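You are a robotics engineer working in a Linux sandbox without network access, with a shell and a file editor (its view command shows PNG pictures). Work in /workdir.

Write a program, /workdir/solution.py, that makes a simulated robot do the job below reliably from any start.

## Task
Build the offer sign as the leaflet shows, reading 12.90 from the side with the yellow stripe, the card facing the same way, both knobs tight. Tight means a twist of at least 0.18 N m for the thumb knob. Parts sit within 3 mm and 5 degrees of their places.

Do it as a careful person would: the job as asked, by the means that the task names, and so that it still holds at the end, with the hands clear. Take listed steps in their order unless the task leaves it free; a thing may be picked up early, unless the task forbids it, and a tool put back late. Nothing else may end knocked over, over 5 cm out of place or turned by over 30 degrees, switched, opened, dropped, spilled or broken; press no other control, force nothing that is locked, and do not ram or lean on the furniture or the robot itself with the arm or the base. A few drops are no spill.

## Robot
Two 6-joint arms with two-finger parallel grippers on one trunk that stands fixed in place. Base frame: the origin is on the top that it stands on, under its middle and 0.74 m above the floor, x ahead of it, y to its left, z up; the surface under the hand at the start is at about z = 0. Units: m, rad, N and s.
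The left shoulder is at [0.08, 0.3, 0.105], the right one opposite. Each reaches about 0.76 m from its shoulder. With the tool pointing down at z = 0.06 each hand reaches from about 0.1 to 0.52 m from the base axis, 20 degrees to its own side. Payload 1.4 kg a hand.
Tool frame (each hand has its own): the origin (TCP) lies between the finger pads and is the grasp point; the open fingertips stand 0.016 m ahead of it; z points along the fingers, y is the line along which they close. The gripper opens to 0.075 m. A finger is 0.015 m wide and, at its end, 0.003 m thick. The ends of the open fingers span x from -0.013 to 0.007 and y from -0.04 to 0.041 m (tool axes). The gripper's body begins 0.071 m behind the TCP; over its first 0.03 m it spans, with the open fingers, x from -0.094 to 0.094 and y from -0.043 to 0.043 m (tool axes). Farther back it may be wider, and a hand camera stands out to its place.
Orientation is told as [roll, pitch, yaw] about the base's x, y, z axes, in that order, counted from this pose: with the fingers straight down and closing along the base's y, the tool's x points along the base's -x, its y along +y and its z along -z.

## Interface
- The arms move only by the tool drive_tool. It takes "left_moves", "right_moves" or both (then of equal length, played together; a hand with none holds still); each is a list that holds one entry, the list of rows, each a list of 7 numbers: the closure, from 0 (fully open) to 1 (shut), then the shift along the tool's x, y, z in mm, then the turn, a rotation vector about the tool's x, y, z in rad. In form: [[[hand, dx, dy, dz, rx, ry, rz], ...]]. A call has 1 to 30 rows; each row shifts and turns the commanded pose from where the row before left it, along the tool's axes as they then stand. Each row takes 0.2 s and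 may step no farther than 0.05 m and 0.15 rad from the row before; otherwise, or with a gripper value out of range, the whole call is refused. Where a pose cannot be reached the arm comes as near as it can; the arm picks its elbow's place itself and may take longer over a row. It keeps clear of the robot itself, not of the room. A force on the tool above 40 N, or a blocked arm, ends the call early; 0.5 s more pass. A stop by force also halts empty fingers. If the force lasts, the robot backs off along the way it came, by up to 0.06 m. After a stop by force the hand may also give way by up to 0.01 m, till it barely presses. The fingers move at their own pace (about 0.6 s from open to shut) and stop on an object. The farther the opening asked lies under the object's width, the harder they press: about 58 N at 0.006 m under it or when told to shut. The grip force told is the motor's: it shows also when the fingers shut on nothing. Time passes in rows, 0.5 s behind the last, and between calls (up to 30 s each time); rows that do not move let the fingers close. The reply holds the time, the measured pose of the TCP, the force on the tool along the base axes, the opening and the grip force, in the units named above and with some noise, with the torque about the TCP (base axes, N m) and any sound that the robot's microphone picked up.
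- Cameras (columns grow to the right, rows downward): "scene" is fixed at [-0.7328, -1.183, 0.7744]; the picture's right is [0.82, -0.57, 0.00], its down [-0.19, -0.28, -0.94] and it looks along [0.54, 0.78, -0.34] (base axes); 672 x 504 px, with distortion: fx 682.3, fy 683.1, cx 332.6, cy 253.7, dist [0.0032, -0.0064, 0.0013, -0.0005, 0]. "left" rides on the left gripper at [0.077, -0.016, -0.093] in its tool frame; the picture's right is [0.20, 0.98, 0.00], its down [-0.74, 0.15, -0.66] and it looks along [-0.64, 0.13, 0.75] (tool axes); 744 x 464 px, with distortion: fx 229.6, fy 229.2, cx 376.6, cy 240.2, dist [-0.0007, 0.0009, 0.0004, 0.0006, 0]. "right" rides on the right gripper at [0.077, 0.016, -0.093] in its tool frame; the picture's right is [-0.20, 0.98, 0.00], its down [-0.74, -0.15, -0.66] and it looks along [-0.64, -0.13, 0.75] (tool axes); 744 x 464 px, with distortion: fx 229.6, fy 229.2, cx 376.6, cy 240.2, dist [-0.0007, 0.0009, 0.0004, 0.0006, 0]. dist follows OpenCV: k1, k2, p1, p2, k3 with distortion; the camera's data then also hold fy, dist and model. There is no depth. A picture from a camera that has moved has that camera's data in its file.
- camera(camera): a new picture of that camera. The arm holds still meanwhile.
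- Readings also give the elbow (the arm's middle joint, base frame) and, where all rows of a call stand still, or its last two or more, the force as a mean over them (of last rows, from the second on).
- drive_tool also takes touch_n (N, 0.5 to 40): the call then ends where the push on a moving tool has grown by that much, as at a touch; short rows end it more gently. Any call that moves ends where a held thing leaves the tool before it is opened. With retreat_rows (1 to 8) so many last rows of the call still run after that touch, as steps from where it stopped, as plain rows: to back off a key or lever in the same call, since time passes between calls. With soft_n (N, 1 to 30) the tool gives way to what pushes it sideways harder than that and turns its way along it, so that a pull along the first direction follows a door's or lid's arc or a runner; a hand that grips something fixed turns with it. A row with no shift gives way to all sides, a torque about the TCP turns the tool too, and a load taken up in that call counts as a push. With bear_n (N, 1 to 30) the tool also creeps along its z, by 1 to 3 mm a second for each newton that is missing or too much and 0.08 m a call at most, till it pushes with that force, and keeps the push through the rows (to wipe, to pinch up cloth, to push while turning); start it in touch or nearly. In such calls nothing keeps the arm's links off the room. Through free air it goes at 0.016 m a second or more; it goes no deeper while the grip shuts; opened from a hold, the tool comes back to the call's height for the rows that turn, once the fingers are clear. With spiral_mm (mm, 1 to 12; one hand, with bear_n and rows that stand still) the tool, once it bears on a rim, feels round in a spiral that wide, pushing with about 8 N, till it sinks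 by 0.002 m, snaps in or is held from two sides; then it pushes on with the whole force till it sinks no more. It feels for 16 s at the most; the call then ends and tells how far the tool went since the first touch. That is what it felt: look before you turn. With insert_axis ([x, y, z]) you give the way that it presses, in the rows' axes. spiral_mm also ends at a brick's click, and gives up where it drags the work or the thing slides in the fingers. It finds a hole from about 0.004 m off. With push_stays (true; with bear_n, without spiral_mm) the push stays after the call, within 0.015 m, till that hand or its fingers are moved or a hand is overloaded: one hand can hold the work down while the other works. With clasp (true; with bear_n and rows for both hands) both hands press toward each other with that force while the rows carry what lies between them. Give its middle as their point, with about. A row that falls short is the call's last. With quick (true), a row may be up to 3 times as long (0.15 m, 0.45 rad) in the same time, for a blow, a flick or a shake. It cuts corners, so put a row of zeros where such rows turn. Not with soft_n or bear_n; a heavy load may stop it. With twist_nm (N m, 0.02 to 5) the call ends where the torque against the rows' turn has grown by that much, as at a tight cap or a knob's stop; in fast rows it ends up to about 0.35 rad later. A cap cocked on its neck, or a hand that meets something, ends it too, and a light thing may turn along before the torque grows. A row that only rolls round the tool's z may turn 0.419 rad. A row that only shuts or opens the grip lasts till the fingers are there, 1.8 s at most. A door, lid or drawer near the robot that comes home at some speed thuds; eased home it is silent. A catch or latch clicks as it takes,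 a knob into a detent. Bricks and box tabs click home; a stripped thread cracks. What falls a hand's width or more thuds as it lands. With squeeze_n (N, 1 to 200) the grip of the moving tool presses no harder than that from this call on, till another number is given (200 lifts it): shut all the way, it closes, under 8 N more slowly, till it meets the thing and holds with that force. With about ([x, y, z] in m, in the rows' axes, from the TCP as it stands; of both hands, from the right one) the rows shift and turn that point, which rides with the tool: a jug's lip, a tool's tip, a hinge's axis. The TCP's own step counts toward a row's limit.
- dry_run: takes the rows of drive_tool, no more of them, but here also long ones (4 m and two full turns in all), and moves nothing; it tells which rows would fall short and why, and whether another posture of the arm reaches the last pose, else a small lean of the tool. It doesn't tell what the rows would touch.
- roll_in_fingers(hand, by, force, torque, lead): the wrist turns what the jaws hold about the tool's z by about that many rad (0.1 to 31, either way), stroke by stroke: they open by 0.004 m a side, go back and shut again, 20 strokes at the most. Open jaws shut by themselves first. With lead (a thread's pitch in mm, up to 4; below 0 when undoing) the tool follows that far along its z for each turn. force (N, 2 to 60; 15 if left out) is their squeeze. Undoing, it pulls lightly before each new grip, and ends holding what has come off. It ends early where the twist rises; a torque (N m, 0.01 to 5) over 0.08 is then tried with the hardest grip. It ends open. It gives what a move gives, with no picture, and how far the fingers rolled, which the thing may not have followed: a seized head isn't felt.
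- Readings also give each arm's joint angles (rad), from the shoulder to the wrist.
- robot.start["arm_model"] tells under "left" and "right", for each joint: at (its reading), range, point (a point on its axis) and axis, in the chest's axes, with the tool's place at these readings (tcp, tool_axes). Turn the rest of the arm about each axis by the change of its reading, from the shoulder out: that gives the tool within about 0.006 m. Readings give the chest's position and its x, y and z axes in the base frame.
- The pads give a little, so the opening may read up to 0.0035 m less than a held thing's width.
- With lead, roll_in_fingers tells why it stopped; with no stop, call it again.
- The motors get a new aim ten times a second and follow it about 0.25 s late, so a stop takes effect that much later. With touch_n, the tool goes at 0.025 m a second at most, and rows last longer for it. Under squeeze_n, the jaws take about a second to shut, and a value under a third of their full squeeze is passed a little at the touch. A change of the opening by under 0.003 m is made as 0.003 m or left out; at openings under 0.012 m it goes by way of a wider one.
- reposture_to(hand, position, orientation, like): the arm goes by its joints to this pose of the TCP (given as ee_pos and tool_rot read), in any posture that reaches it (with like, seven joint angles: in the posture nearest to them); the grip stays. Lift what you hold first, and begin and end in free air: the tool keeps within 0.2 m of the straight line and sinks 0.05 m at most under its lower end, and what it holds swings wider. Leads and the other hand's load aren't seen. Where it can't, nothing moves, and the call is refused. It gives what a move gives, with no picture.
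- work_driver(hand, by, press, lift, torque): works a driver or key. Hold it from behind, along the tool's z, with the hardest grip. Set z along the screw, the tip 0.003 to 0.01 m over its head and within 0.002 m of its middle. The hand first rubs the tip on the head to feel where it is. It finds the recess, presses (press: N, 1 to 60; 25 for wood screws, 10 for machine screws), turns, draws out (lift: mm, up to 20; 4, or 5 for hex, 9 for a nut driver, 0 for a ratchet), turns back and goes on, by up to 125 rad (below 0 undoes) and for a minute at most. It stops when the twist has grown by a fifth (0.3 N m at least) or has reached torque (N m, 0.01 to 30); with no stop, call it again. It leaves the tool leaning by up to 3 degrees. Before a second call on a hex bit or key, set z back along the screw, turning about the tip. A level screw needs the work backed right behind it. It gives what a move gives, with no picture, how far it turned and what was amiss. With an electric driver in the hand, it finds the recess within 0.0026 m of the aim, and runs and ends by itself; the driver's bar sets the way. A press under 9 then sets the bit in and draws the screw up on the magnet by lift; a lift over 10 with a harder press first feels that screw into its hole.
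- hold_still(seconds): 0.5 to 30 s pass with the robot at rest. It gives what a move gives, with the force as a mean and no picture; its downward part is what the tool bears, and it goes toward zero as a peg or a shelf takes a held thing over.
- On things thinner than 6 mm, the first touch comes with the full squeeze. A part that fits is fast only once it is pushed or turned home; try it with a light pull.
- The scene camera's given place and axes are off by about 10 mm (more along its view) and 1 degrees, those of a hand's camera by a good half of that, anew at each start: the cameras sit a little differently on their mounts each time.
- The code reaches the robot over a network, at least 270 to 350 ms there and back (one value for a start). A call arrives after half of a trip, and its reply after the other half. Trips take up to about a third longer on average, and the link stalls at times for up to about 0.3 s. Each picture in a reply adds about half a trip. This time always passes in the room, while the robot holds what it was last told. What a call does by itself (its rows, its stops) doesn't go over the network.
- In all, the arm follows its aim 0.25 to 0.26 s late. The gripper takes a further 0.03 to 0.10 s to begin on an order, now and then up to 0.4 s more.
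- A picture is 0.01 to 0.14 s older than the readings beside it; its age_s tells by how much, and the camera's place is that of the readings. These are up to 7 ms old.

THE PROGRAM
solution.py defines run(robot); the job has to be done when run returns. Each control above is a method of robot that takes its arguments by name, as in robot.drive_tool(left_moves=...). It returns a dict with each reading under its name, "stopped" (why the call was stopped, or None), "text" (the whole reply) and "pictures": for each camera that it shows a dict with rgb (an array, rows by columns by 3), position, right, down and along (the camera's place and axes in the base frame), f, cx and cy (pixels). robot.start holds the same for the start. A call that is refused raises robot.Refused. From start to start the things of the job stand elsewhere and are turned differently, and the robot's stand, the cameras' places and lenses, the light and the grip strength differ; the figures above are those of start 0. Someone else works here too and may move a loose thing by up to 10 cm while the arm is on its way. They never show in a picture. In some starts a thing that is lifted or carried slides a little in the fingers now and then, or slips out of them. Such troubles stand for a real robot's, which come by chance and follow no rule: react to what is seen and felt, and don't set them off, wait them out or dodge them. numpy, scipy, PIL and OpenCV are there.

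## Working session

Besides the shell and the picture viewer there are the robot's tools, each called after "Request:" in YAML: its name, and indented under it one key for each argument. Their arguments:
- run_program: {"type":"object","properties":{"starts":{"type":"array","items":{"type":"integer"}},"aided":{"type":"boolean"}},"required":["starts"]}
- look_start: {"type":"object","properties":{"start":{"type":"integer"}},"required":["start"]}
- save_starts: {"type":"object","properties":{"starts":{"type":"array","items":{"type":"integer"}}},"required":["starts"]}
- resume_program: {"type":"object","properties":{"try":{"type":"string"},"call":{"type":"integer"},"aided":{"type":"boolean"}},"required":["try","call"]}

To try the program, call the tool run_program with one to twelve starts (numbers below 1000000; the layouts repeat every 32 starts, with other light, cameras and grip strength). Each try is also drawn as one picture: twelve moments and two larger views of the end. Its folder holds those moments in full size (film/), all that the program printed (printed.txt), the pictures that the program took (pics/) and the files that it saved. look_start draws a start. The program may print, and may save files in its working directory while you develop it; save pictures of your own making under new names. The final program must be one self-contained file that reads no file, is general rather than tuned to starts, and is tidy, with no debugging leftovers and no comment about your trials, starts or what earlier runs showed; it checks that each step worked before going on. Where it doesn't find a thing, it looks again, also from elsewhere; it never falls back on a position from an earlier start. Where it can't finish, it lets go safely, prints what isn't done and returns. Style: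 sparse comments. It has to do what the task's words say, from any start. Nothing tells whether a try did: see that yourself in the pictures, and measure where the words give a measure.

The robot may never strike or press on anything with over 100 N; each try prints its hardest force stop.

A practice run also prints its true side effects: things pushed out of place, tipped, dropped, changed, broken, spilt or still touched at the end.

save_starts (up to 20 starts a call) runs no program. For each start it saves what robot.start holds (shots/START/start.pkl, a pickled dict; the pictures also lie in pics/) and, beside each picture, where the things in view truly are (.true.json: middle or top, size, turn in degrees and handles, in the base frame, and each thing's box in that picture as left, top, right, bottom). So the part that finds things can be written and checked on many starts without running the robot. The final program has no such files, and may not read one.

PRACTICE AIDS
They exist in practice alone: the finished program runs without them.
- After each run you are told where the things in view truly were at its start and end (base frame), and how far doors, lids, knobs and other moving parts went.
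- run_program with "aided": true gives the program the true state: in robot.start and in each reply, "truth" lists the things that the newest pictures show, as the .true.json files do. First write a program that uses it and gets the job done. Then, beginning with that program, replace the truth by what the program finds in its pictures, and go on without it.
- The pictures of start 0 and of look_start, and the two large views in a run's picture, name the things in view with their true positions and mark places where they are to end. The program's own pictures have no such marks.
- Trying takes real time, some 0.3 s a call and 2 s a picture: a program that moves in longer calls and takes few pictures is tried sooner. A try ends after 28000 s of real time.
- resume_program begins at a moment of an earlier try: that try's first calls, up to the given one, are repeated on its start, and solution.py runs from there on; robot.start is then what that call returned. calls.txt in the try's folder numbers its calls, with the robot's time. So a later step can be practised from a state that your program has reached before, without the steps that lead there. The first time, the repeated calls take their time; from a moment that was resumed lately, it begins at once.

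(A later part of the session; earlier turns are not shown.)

View /workdir/view/b.png

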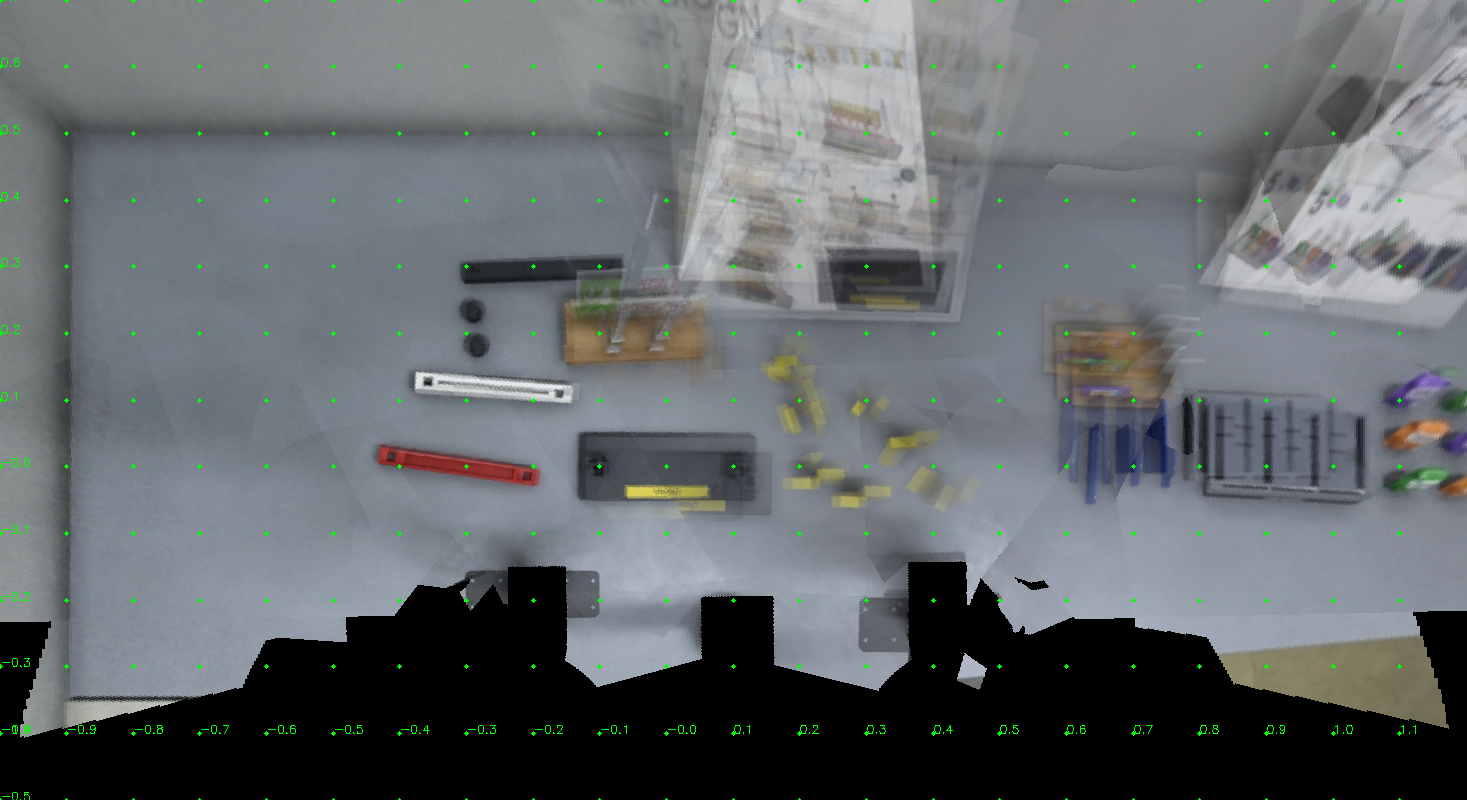

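```bash
cd /workdir; python - <<'E'
s=open('src/f_track.py').read()
a=s.index("FIXTURES =");b=s.index("def behind(")
s=s[:a]+'''def block(x, y, z):
    low, high = np.array([x, y, z], float).T
    return frame((low + high) / 2), (high - low) / 2


STANDS = [block((0.02, 0.1), (y - 0.04, y + 0.04), (0, 0.15)) for y in (0.3, -0.3)]
FIXTURES = STANDS + [block((0.02, 0.097), (y - 0.102, y + 0.102), (0, 0.002)) for y in (0.3, -0.3)] + [
    block((-0.052, 0.052), (-0.052, 0.052), (0, 0.1)), block((-0.25, 0.03), (-0.03, 0.03), (0.1, 0.8))]


'''+s[b:]
open('src/f_track.py','w').write(s)
s=open('src/h_drive.py').read()
a=s.index("    def travel(");b=s.index("    def rise(")
s=s[:a]+'''    def travel(self, arm, corners):
        goals, last = [], arm.goal
        for corner in corners:
            poses = chain(np.linspace(last, corner, 9))[2]
            steps = between(poses[:-1], poses[1:])
            count = 3 + int(8 * max(norm(steps[:, :3]).max() / 0.04, norm(steps[:, 3:]).max() / 0.13))
            pace = np.minimum(np.minimum(np.arange(count), np.arange(count)[::-1]) * 0.45 + 0.25, 1)
            goals += list(last + (corner - last) * (pace.cumsum() / pace.sum())[:, None])
            last = corner
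        self.follow(arm, goals)

'''+s[b:]
open('src/i_drive.py','w').write(s)
E
rm src/h_drive.py
cat > src/h_plan.py <<'E'
# ---------------------------------------------------------------- keeping clear

# The walls and the neighbouring kit, and what is assumed until the table has been looked over,
# all in the frame of the sign's base.
SURROUNDINGS = [block((-2, 2), (0.48, 1.5), (-0.1, 1)), block((-2, -0.87), (-1, 1), (-0.1, 1)),
                block((0.585, 1.6), (-0.08, 0.5), (-0.1, 0.08)), block((0.75, 1.6), (0.2, 0.5), (-0.1, 0.27))]
UNSEEN = [block((-0.8, 0.8), (-0.12, 0.5), (-0.1, 0.165)), block((-0.3, 0.8), (0.26, 0.5), (-0.1, 0.26))]
LEVERS = np.array([0.4, 0.4, 0.35, 0.22, 0.2, 0.13])
ROOMY = 0.035


def gaps_to_boxes(centres, radii, boxes):
    """How far each ball stays from the table and from all boxes, up to ROOMY."""
    points, radii = centres.reshape(-1, 3), np.broadcast_to(radii, centres.shape[:-1]).ravel()
    gaps = np.minimum(points[:, 2] - radii, ROOMY)
    order = np.argsort(points[:, 2] - radii)
    points, radii, nearest = points[order], radii[order], gaps[order]
    lowest, reach = points[:, 2] - radii - ROOMY, radii.max() + ROOMY
    low, high = points.min(0) - reach, points.max(0) + reach
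    for T, half in boxes:
        extent = abs(axes(T)) @ half
        if (pos(T) + extent > low).all() and (pos(T) - extent < high).all():
            n = np.searchsorted(lowest, T[2, 3] + extent[2])
            outside = abs((points[:n] - pos(T)) @ axes(T)) - half
            depth = np.minimum(np.maximum(np.maximum(outside[:, 0], outside[:, 1]), outside[:, 2]), 0)
            nearest[:n] = np.minimum(nearest[:n], norm(np.maximum(outside, 0)) + depth - radii[:n])
    gaps[order] = nearest
    return gaps.reshape(centres.shape[:-1])


def gaps_to_balls(centres, radii, others, other_radii):
    square = ((centres ** 2).sum(-1)[..., None] + (others ** 2).sum(-1)[..., None, :]
              - 2 * centres @ others.swapaxes(-1, -2))
    return (np.sqrt(np.maximum(square, 0)) - other_radii).min(-1) - radii


def posture_pool(arm, count):
    q = RNG.uniform([-2, -0.9, 0.5, -1.2, -1.3, -1.95], [2, 1.6, 2.7, 1.47, 1.3, 1.95], (10 * count, 6))
    tool = shifted(chain(q)[2], arm.home)
    useful = (tool[:, 2, 3] > 0.06) & (tool[:, 2, 3] < 0.42) & (tool[:, 2, 2] < -0.2) & (tool[:, 0, 3] > 0)
    return q[useful][:count]


class Planner(Sight):
    """Works out postures and paths that keep the arms clear of everything known."""

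    def __init__(self):
        super().__init__()
        self.base = self.add("base", BASE)
        self.surveyed = False
        self.pools = {arm: posture_pool(arm, 25000) for arm in self.arms}
        self.windows = {}

    def other(self, arm):
        return self.arms[arm is self.arms[0]]

    def obstacles(self, skip=()):
        if self.base.T is None:
            return FIXTURES
        room = SURROUNDINGS if self.surveyed else SURROUNDINGS + UNSEEN
        return self.boxes(skip) + [(self.base.T @ T, half) for T, half in room]

    def clearance(self, arm, q, gap, boxes, load=None):
        """The narrowest gap for each posture; load is a carried thing's points in the tool's frame."""
        centres, radii = arm.balls(q, gap)
        radii = radii + np.r_[np.zeros(2 * len(FINGER)), np.full(len(PALM), 0.002), np.full(LIMB_BALLS, 0.006)]
        upper, upper_radii = centres[:, -LIMB_BALLS:][:, :4], radii[-LIMB_BALLS:][:4]
        hand = np.arange(len(radii) - LIMB_BALLS)
        if load is not None:
            centres = np.concatenate([apply(arm.tool(q), load), centres], 1)
            radii, hand = np.r_[np.zeros(len(load)), radii], np.arange(len(hand) + len(load))
        rest = np.r_[hand, len(hand) + np.arange(2, LIMB_BALLS)]
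        gaps = np.minimum(gaps_to_boxes(centres[:, rest], radii[rest], boxes).min(1),
                          gaps_to_balls(centres[:, hand[::2]], radii[hand[::2]], upper, upper_radii).min(1))
        other = self.other(arm)
        balls, sizes = other.balls(other.q, other.gap)
        near = ((centres > balls.min(0) - 0.14) & (centres < balls.max(0) + 0.14)).all(-1).any(1)
        if near.any():
            apart = gaps_to_balls(centres[near], radii, balls[2::3], sizes[2::3]).min(1)
            gaps[near] = np.minimum(gaps[near], np.minimum(apart, gaps_to_balls(
                centres[near], radii, balls[-LIMB_BALLS - 1:], sizes[-LIMB_BALLS - 1:]).min(1)) - 0.015)
        return gaps

    def load_of(self, arm):
        return apply(arm.held.T, arm.held.shape.rim) if arm.held else None

    def route(self, arm, goal):
        """Corners of a joint path from the arm's posture to goal."""
        boxes, load, start = self.obstacles([arm.held]), self.load_of(arm), arm.goal
        levers = LEVERS + (0 if load is None else norm(load).max() / 2)

        def clear(q):
            return self.clearance(arm, q, max(arm.gap, FULL_GAP * (1 - arm.closure)), boxes, load)

        ends = clear(np.array([start, goal]))

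        def free(a, b, margin):
            q = np.linspace(a, b, int(norm((b - a) * levers) / 0.012) + 3)[1:-1]
            need = np.minimum(ends[0] + 0.15 * norm((q - start) * levers), ends[1] + 0.15 * norm((q - goal) * levers))
            return (clear(q) >= np.minimum(need - 0.002, margin)).all()

        for margin in (0.028, 0.02, 0.013):
            if free(start, goal, margin):
                return [goal]
            lifts = grid([0], [0], [0.03, 0.06, 0.1, 0.15])
            nodes = [arm.solve(shifted(T, lifts - back * T[:3, 2] * lifts[:, 2:]))
                     for T in arm.tool(np.array([start, goal])) for back in (0, 1)]
            blend = np.clip(RNG.uniform(-0.3, 1.3, (500, 1)), 0, 1)
            scatter = RNG.normal(size=(500, 6)) * RNG.uniform(0.03, 0.5, (500, 1))
            nodes = np.vstack(nodes + [start + blend * (goal - start) + scatter])
            nodes = nodes[within_limits(nodes)]
            nodes = np.vstack([start, goal, nodes[clear(nodes) > margin + 0.002][:130]])
            lengths = norm((nodes[:, None] - nodes) * levers) + 0.05
            queue, reached = [(0, 0, 0, 0)], {}
            for _ in range(600):
                while queue and queue[0][2] in reached:
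                    heapq.heappop(queue)
                if not queue:
                    break
                _, cost, node, parent = heapq.heappop(queue)
                if node == 0 or free(nodes[parent], nodes[node], margin):
                    reached[node] = reached[parent] + [nodes[node]] if node else []
                    if node == 1:
                        return reached[1]
                    for k, total in enumerate(cost + lengths[node]):
                        heapq.heappush(queue, (total + 1.3 * lengths[k, 1] * (k != 1), total, k, node))
        raise Trouble(f"no free way for the {arm.name} arm")

    def viewpoints(self, arm, points, merit, skip=(), count=3):
        """Postures from which the arm's camera sees points well, as (worth, posture), the best first.

        merit turns what shows (postures by points) and the rays from the points to the camera into a worth.
        """
        pool, picture = self.pools[arm], self.windows[arm]
        cameras = arm.tool(pool) @ arm.lens()
        shown = picture.lookup(picture.window, picture.pixels(apply(inv(cameras), points)))
        rays = pos(cameras)[:, None] - points
        effort = 0.06 * norm((pool - arm.goal) * LEVERS)
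        best = np.argsort(effort - merit(shown, rays, pool))[:1500]
        best = best[self.clearance(arm, pool[best], FULL_GAP, self.obstacles([arm.held]), self.load_of(arm)) > 0.03]
        best, boxes, other = best[:80], self.boxes([*skip, arm.held]), self.other(arm)
        own, sizes = arm.balls(pool[best], FULL_GAP)
        for k, centres in zip(best, own):
            balls = np.vstack([np.c_[centres, sizes][-LIMB_BALLS:], np.column_stack(other.balls(other.q, other.gap))])
            eye = pos(cameras[k])
            shown[k] *= ~(behind(eye, points, boxes, 0.001) | behind_balls(eye, points, balls))
        worth = merit(shown[best], rays[best], pool[best]) - effort[best]
        return [(worth[k], pool[best[k]]) for k in np.argsort(-worth)[:count]]
E
cat >> src/d_picture.py <<'E'

    @cached_property
    def window(self):
        """The part of the picture to aim things at."""
        return cv2.erode(self.free_of_hand(FULL_GAP), np.ones((25, 25), np.uint8))
E
cat > /tmp/t.py <<'E'
import sys;sys.path.insert(0,'/workdir/dev')
from off import *
a=Arm('left',0)
P=np.array([[0.35,-0.55,1.5,1.43,0.2,-1.8],[-.1,-0.5,1.5,1.43,0.5,-1.85],[-0.3,-0.45,1.3,1.44,0,0],[-0.6,-0.3,1.25,1.44,-0.12,1.6],[0,-0.4,1.45,1.43,-0.5,1.6],[.45,-0.55,1.5,1.43,-0.5,1.6],[0.7,-0.6,1.45,1.4,0,0]])
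for q0,q1 in zip(P,np.roll(P,-1,0)):
    C,r=a.balls(np.linspace(q0,q1,20),.075);print((C[:,:-13,2]-r[:-13]).min().round(3),(norm(C[...,:2])-r).min().round(3),(C[...,1]-r).min().round(3),(C[...,0]+r).max().round(3),((C[...,:2]-[.06,.3])@[.707,.707]+r).max().round(3),pos(a.tool(q0)@a.lens()))
t0=time.time();B=Planner();print(time.time()-t0,len(B.pools[B.arms[0]]))
pics,th=survey(5,B);p=pics[0]
cells=grid(np.arange(.16,.42,.04),np.arange(-.1,.6,.04),[.02]);cam=a.tool(P)@a.lens();vis=p.lookup(cv2.erode(p.free,np.ones((41,41))),p.pixels(apply(inv(cam),cells)))
for v in vis: print(*[''.join(map(str,r[::-1])) for r in v.reshape(7,-1)[::-1]])
E
python /tmp/t.py
```

```text
0.322 0.216 0.212 0.318 0.259 [0.144  0.4734 0.4394]
0.314 0.256 0.181 0.318 0.249 [0.2066 0.4273 0.4685]
0.324 0.143 0.049 0.3 0.15 [0.1307 0.2605 0.3602]
0.326 0.146 0.049 0.325 0.177 [0.1623 0.074  0.4636]
0.326 0.205 0.134 0.327 0.197 [0.226  0.1591 0.4694]
0.308 0.172 0.169 0.316 0.198 [0.2266 0.224  0.4757]
0.306 0.172 0.169 0.274 0.259 [0.1108 0.3208 0.3416]
0.651104211807251 25000
111100000000000000 111100000000000000 111100000000000000 111111000000000000 111111100000000000 111111110000000000 011111110000000000
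111100000111110000 111100000001100000 111100000000000000 111110000000000000 111110000000000000 111111000000000000 111111000000000000
000000000000000000 000000000000000000 000000000000000000 000000000000000000 000000000000000000 000000000000000000 000000000000000000
000000000000111111 000000000000111111 000000000000111111 000000000011111111 000000001111111111 000000011111111110 100001111111111110
000011111101111111 000000000001111111 000000000000111111 000000000001111111 000000000011111111 000000000011111111 000000000111111111
111110001111111000 111100000111111100 111000000111111100 000000001111111100 000000001111111100 000000001111111000 000000001111110000
100000000000000000 100000000000000000 000000000000000000 000000000000000000 000000000000000000 000000000000000000 000000000000000000
```

```bash
cd /workdir && ls -la . src dev tools data && wc -l src/* dev/* && cat src/a_geom.py src/b_arm.py
```

```text
.:
total 64
drwxr-xr-x 11 agent agent  4096 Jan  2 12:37 .
drwxr-xr-x 22 root  root   4096 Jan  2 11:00 ..
drwxr-xr-x  2 agent agent  4096 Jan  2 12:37 data
drwxr-xr-x  2 agent agent  4096 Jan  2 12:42 dev
drwxr-xr-x  2 agent agent  4096 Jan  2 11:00 pics
drwxr-xr-x 20 agent agent  4096 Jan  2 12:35 runs
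drwxr-xr-x 34 agent agent  4096 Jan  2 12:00 shots
-rw-r--r--  1 agent agent 19008 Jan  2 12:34 solution.py
drwxr-xr-x  2 agent agent  4096 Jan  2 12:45 src
drwxr-xr-x  3 agent agent  4096 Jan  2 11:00 start0
drwxr-xr-x  2 agent agent  4096 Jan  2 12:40 tools
drwxr-xr-x  2 agent agent  4096 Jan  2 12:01 view

data:
total 209000
drwxr-xr-x  2 agent agent     4096 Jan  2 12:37 .
drwxr-xr-x 11 agent agent     4096 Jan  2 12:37 ..
-rw-r--r--  1 agent agent 20774969 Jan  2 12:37 s0.pkl
-rw-r--r--  1 agent agent 20775134 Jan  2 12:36 s1.pkl
-rw-r--r--  1 agent agent 20774972 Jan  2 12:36 s2.pkl
-rw-r--r--  1 agent agent 20774225 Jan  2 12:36 s3.pkl
-rw-r--r--  1 agent agent 13501271 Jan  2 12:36 s30.pkl
-rw-r--r--  1 agent agent 20774654 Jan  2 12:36 s4.pkl
-rw-r--r--  1 agent agent 20775070 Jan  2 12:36 s5.pkl
-rw-r--r--  1 agent agent 13503619 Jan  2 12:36 s6.pkl
-rw-r--r--  1 agent agent 20774713 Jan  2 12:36 s7.pkl
-rw-r--r--  1 agent agent 20775194 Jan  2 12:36 s8.pkl
-rw-r--r--  1 agent agent 20775101 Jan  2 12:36 s9.pkl

dev:
total 20
drwxr-xr-x  2 agent agent 4096 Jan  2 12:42 .
drwxr-xr-x 11 agent agent 4096 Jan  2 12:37 ..
-rw-r--r--  1 agent agent 2257 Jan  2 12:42 off.py
-rw-r--r--  1 agent agent  982 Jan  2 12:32 rec.py
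-rw-r--r--  1 agent agent 1401 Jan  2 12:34 survey.py

src:
total 76
drwxr-xr-x  2 agent agent 4096 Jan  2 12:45 .
drwxr-xr-x 11 agent agent 4096 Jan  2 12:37 ..
-rw-r--r--  1 agent agent 2676 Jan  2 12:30 a_geom.py
-rw-r--r--  1 agent agent 7614 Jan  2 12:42 b_arm.py
-rw-r--r--  1 agent agent 6361 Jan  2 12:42 c_shapes.py
-rw-r--r--  1 agent agent 4986 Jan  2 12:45 d_picture.py
-rw-r--r--  1 agent agent 3231 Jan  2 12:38 e_belief.py
-rw-r--r--  1 agent agent 8954 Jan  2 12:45 f_track.py
-rw-r--r--  1 agent agent 8359 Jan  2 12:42 g_sight.py
-rw-r--r--  1 agent agent 8056 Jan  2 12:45 h_plan.py
-rw-r--r--  1 agent agent 3958 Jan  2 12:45 i_drive.py

tools:
total 72
drwxr-xr-x  2 agent agent  4096 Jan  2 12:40 .
drwxr-xr-x 11 agent agent  4096 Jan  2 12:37 ..
-rw-r--r--  1 agent agent  1817 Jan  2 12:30 a_geom.py
-rw-r--r--  1 agent agent   685 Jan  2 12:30 build.py
-rw-r--r--  1 agent agent  4525 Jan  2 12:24 fingerfit.py
-rw-r--r--  1 agent agent  4357 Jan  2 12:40 fingerfit2.py
-rw-r--r--  1 agent agent 11880 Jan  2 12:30 fit0.py
-rw-r--r--  1 agent agent  1188 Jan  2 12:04 kin0.py
-rw-r--r--  1 agent agent  5491 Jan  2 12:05 lib0.py
-rw-r--r--  1 agent agent   794 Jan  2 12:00 mont.py
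-rw-r--r--  1 agent agent  1458 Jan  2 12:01 plan_view.py
-rw-r--r--  1 agent agent   271 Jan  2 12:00 truth.py
-rw-r--r--  1 agent agent   676 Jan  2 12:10 zoom.py
  110 src/a_geom.py
  165 src/b_arm.py
  127 src/c_shapes.py
   95 src/d_picture.py
   82 src/e_belief.py
  167 src/f_track.py
  149 src/g_sight.py
  148 src/h_plan.py
   84 src/i_drive.py
   36 dev/off.py
   22 dev/rec.py
   24 dev/survey.py
 1209 total
"""Build the offer sign: posts, tile rail, 12.90, card rail, card, top rail and two knobs."""
import heapq
import itertools
from functools import cached_property

import cv2
import numpy as np
from scipy.optimize import linear_sum_assignment
from scipy.spatial.transform import Rotation

EX, EY, EZ = np.eye(3)
MM = 0.001
RNG = np.random.default_rng(0)


class Trouble(Exception):
    """A step did not work out; the job looks again and tries anew."""


# ---------------------------------------------------------------- geometry

def rot(axis, angle):
    c, s = np.cos(angle), np.sin(angle)
    i, j = (axis + 1) % 3, (axis + 2) % 3
    R = np.zeros(np.shape(angle) + (3, 3))
    R[..., axis, axis] = 1
    R[..., i, i] = R[..., j, j] = c
    R[..., j, i], R[..., i, j] = s, -s
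    return R


def exp_rot(v):
    v = np.array(v, float)
    return Rotation.from_rotvec(v.reshape(-1, 3)).as_matrix().reshape(v.shape + (3,))


def log_rot(R):
    return Rotation.from_matrix(R.reshape(-1, 3, 3).copy()).as_rotvec().reshape(R.shape[:-1])


def frame(p=(0, 0, 0), R=np.eye(3)):
    T = np.zeros(np.broadcast_shapes(np.shape(p)[:-1], R.shape[:-2]) + (4, 4))
    T[..., :3, :3], T[..., :3, 3], T[..., 3, 3] = R, p, 1
    return T


def pos(T):
    return T[..., :3, 3]


def axes(T):
    return T[..., :3, :3]


def turned(R, v):
    return (R @ np.asarray(v, float)[..., None])[..., 0]


def inv(T):
    back = axes(T).swapaxes(-1, -2)
    return frame(-turned(back, pos(T)), back)


def apply(T, points):
    points = np.asarray(points, float)
    if points.ndim == 1:
        return turned(axes(T), points) + pos(T)
    return points @ axes(T).swapaxes(-1, -2) + pos(T)[..., None, :]


def shifted(T, d):
    return frame(pos(T) + d, axes(T))


def nudged(T, d):
    """T shifted by d[:3] and turned about its own origin by d[3:], both in the outer axes."""
    return frame(pos(T) + d[..., :3], exp_rot(d[..., 3:]) @ axes(T))


def between(A, B):
    return np.concatenate([pos(B) - pos(A), log_rot(axes(B) @ axes(A).swapaxes(-1, -2))], -1)


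def twists(R, centre):
    """Columns: how a shift along, and a turn about, the axes R at centre move the origin."""
    return np.block([[R, np.cross(centre, R.T).T], [np.zeros((3, 3)), R]])


def yaw_of(T):
    return np.arctan2(T[..., 1, 0], T[..., 0, 0])


def wrap(a, period=2 * np.pi):
    return (a + period / 2) % period - period / 2


def norm(v):
    return np.sqrt(np.einsum("...i,...i", v, v))


def unit(v):
    return v / np.maximum(norm(v), 1e-12)[..., None]


def grid(*values):
    return np.array(list(itertools.product(*values)), float)


def ramp(x, zero, one):
    return np.clip((x - zero) / (one - zero), 0, 1)
# ---------------------------------------------------------------- the arms

DOWN = np.diag([-1.0, 1.0, -1.0])
LOW = np.array([-2.58, -1.535, 0.035, -1.535, -1.535, -2.059])
HIGH = np.array([2.58, 2.059, 3.054, 1.535, 1.535, 2.059])
UPPER_ARM, FOREARM, WRIST_DROP = 0.264, np.array([0.245, 0, 0.06]), 0.074
ELBOW_BEND = np.arctan2(FOREARM[2], FOREARM[0])
WRIST_TO_TCP = np.array([0.044, 0, 0.1663])
STIFFNESS = np.array([80.0, 80, 80, 10, 10, 10])
FRICTION_LAG = np.array([7, 14, 19, 19, 15, 17]) * 1e-3
FULL_GAP = 0.075

# Rows of an arm's calibration: per joint an offset, a drift, sag under weight, play against the
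# travel, play under weight and a gain; then the mount's and the camera's six small errors.
OFFSET, DRIFT, SAG, PLAY, SLACK, GAIN, MOUNT, LENS = range(8)
CAL_MEAN, CAL_SPREAD = np.zeros((2, 8, 6))
CAL_MEAN[SAG] = np.array([0, 0.8, 2, 4, 1, 0]) * 1e-3
CAL_MEAN[PLAY] = np.array([-3, -1.2, -0.5, -1, -2, -2.5]) * 1e-3
CAL_SPREAD[:] = np.array([[25, 25, 25, 25, 25, 25], [1, 1, 1.2, 2, 2, 2], [0, 1, 1.5, 3, 3, 3],
                          [2, 1.2, 1, 1.5, 2, 2], [0, 0.5, 0.5, 3, 2, 3], [3, 3, 3, 3, 3, 3],
                          [8, 8, 8, 22, 22, 22], [5, 5, 5, 7, 7, 7]]) * 1e-3


def chain(q):
    """Joint points, joint axes and the tool's frame, counted from the shoulder."""
    q = np.moveaxis(q, -1, 0)
    swing = rot(2, q[0])
    wrist = swing @ rot(1, q[1] + q[2] + q[3] - np.pi)
    hand = wrist @ rot(0, q[4])
    R = hand @ rot(2, q[5]) @ DOWN
    shoulder = 0.02 * swing[..., 0]
    elbow = shoulder + UPPER_ARM * (swing @ rot(1, q[1]))[..., 2]
    knuckle = elbow + swing @ rot(1, q[1] + q[2] - np.pi / 2) @ FOREARM
    centre = knuckle - WRIST_DROP * wrist[..., 2]
    points = np.stack([0 * shoulder, shoulder, elbow, knuckle, centre, centre], -2)
    pitch = swing[..., 1]
    spindles = np.stack([swing[..., 2], pitch, pitch, pitch, wrist[..., 0], hand[..., 2]], -2)
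    return points, spindles, frame(centre + R @ WRIST_TO_TCP, R)


def joint_angles(T):
    """Inverse of chain; NaN where the pose is out of reach."""
    centre = pos(T) - axes(T) @ WRIST_TO_TCP
    swing = np.arctan2(centre[..., 1], centre[..., 0])
    M = rot(2, -swing) @ axes(T) @ DOWN
    pitch = np.arctan2(M[..., 0, 2], M[..., 2, 2])
    r = norm(centre[..., :2]) - 0.02 + WRIST_DROP * np.sin(pitch)
    z = centre[..., 2] + WRIST_DROP * np.cos(pitch)
    fore = norm(FOREARM)
    c = (r * r + z * z - UPPER_ARM ** 2 - fore ** 2) / (2 * UPPER_ARM * fore)
    bend = np.arccos(np.where((abs(c) < 1) & (norm(centre[..., :2]) > 0.05), c, np.nan))
    lean = np.arctan2(r, z) - np.arctan2(fore * np.sin(bend), UPPER_ARM + fore * np.cos(bend))
    elbow = bend + ELBOW_BEND
    return np.stack([swing, lean, elbow, pitch + np.pi - lean - elbow,
                     -np.arcsin(np.clip(M[..., 1, 2], -1, 1)),
                     np.arctan2(M[..., 1, 0], M[..., 1, 1])], -1)


def within_limits(q, margin=0.05):
    return ((q > LOW + margin) & (q < HIGH - margin)).all(-1) & (q[..., 2] > ELBOW_BEND + 0.2)


def weight_torque(q):
    points, spindles, tool = chain(q)
    centres = np.concatenate([(points[..., 1:5, :] + points[..., 2:, :]) / 2,
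                              apply(tool, [[-0.04, 0, -0.095]])], -2)
    weights = -9.81 * np.array([1.47, 0.98, 0.47, 0.35, 0.6])
    borne = np.triu(np.ones((6, 6)))[:, 1:] * weights
    levers = borne @ centres - borne.sum(1)[:, None] * points
    return (np.cross(levers, EZ) * spindles).sum(-1)


def finger_thickness(z):
    return np.interp(z, [-0.053, -0.012, 0.016], [0.0245, 0.0072, 0.0023])


def finger_back(z):
    return np.interp(z, [-0.065, -0.042, 0.016], [-0.09, -0.053, -0.006])


def finger_balls():
    balls = []
    for z in np.array([14.5, 9, 3, -4, -12, -21, -31, -43, -57]) * MM:
        r = finger_thickness(z) / 2
        back, front = finger_back(z) + r, 0.007 - r
        count = int((front - back) / max(1.8 * r, 0.007)) + 2
        balls += [(x, r, z, r) for x in np.linspace(back, front, count)]
    return np.array(balls)


FINGER, LIMB_BALLS = finger_balls(), 13
PALM = np.vstack([grid([-0.078, -0.055, -0.032, -0.009], [-0.028, 0, 0.028], [-0.084], [0.02]),
                  grid([-0.044], [0], [-0.115, -0.14, -0.165, -0.19], [0.036]),
                  [(x, -0.2 * x, -0.114, 0.013) for x in (0.0, 0.02, 0.04, 0.06)],
                  [(0.087, -0.018, -0.104, 0.022)]])


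class Arm:
    """An arm's state as read, and its true shape as far as the pictures have told it."""

    def __init__(self, name, index):
        self.name, self.side = name, 1 if name == "left" else -1
        self.home = np.array([0.06, 0.3 * self.side, 0.105])
        self.cal, self.slots = CAL_MEAN.copy(), index + np.arange(CAL_MEAN.size).reshape(8, 6)
        self.q = self.aim = self.goal = None
        self.way, self.lean, self.seen_at = np.zeros((3, 6))
        self.lag = {1: FRICTION_LAG.copy(), -1: -FRICTION_LAG}
        self.gap, self.closure, self.held = FULL_GAP, 0.0, None

    def read(self, reply):
        q = np.array(reply[self.name + "_joint angles"])[[0, 1, 3, 4, 5, 6]]
        self.q = (q - [0, 0, 0, 0, np.pi / 2, 0]) * [-self.side, 1, 1, 1, self.side, self.side]
        self.gap = reply[self.name + "_finger_gap"]

    def terms(self, q, way):
        torque, one = weight_torque(q), np.ones_like(q)
        return np.stack([one, one, torque, way * one, np.tanh(torque / 0.03),
                         q - [0, 0.5, 1.3, 1, 0, 0]], -2)

    def error(self, q, way):
        return (self.terms(q, way) * self.cal[:MOUNT]).sum(-2)

    def mount(self):
        return nudged(frame(self.home), self.cal[MOUNT])

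    def lens(self):
        s = self.side
        R = np.array([[0.2028 * s, 0.9792, 0], [-0.7388, 0.153 * s, -0.6563],
                      [-0.6427, 0.1331 * s, 0.7545]]).T
        return nudged(frame([0.0775, -0.0168 * s, -0.0938], exp_rot(log_rot(R))), self.cal[LENS])

    def links(self, q=None, way=0):
        if q is None:
            q, way = self.q, self.way
        points, spindles, tool = chain(q + self.error(q, way))
        mount = self.mount()
        return apply(mount, points), spindles @ axes(mount).T, mount @ tool

    def tool(self, q=None, way=0):
        return self.links(q, way)[2]

    def solve(self, T, way=0):
        """The readings at which the tool truly stands at T."""
        q = joint_angles(inv(self.mount()) @ T)
        return q - self.error(q - self.cal[OFFSET], way)

    def jacobian(self, q, way=0):
        points, spindles, _ = self.links(q, way)
        return np.vstack([np.cross(points, spindles).T, spindles.T])

    def balls(self, q, gap):
        """Centres and radii of balls that fill the arm, the fingers first."""
        points, spindles, tool = self.links(q)
        finger = FINGER + [0, gap / 2, 0, 0]
        hand = np.vstack([finger, finger * [1, -1, 1, 1], PALM * [1, self.side, 1, 1]])
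        shoulder, elbow, knuckle, centre = np.moveaxis(points[..., 1:5, :], -2, 0)
        bow = unit(np.cross(knuckle - elbow, spindles[..., 2, :]))
        motor = spindles[..., 4, :]
        limbs = [(shoulder + t * (elbow - shoulder), 0.048) for t in (0.4, 0.6, 0.8, 1)]
        limbs += [(elbow + t * (knuckle - elbow) + 0.045 * (1 - t) * bow, 0.04)
                  for t in (0.2, 0.36, 0.52, 0.68, 0.84)]
        limbs += [(knuckle, 0.048), (centre + 0.045 * motor, 0.036), (centre + 0.07 * motor, 0.034),
                  ((knuckle + centre) / 2 + 0.04 * motor, 0.036)]
        centres = np.concatenate([apply(tool, hand[:, :3]), np.stack([c for c, _ in limbs], -2)], -2)
        return centres, np.r_[hand[:, 3], [r for _, r in limbs]]
```

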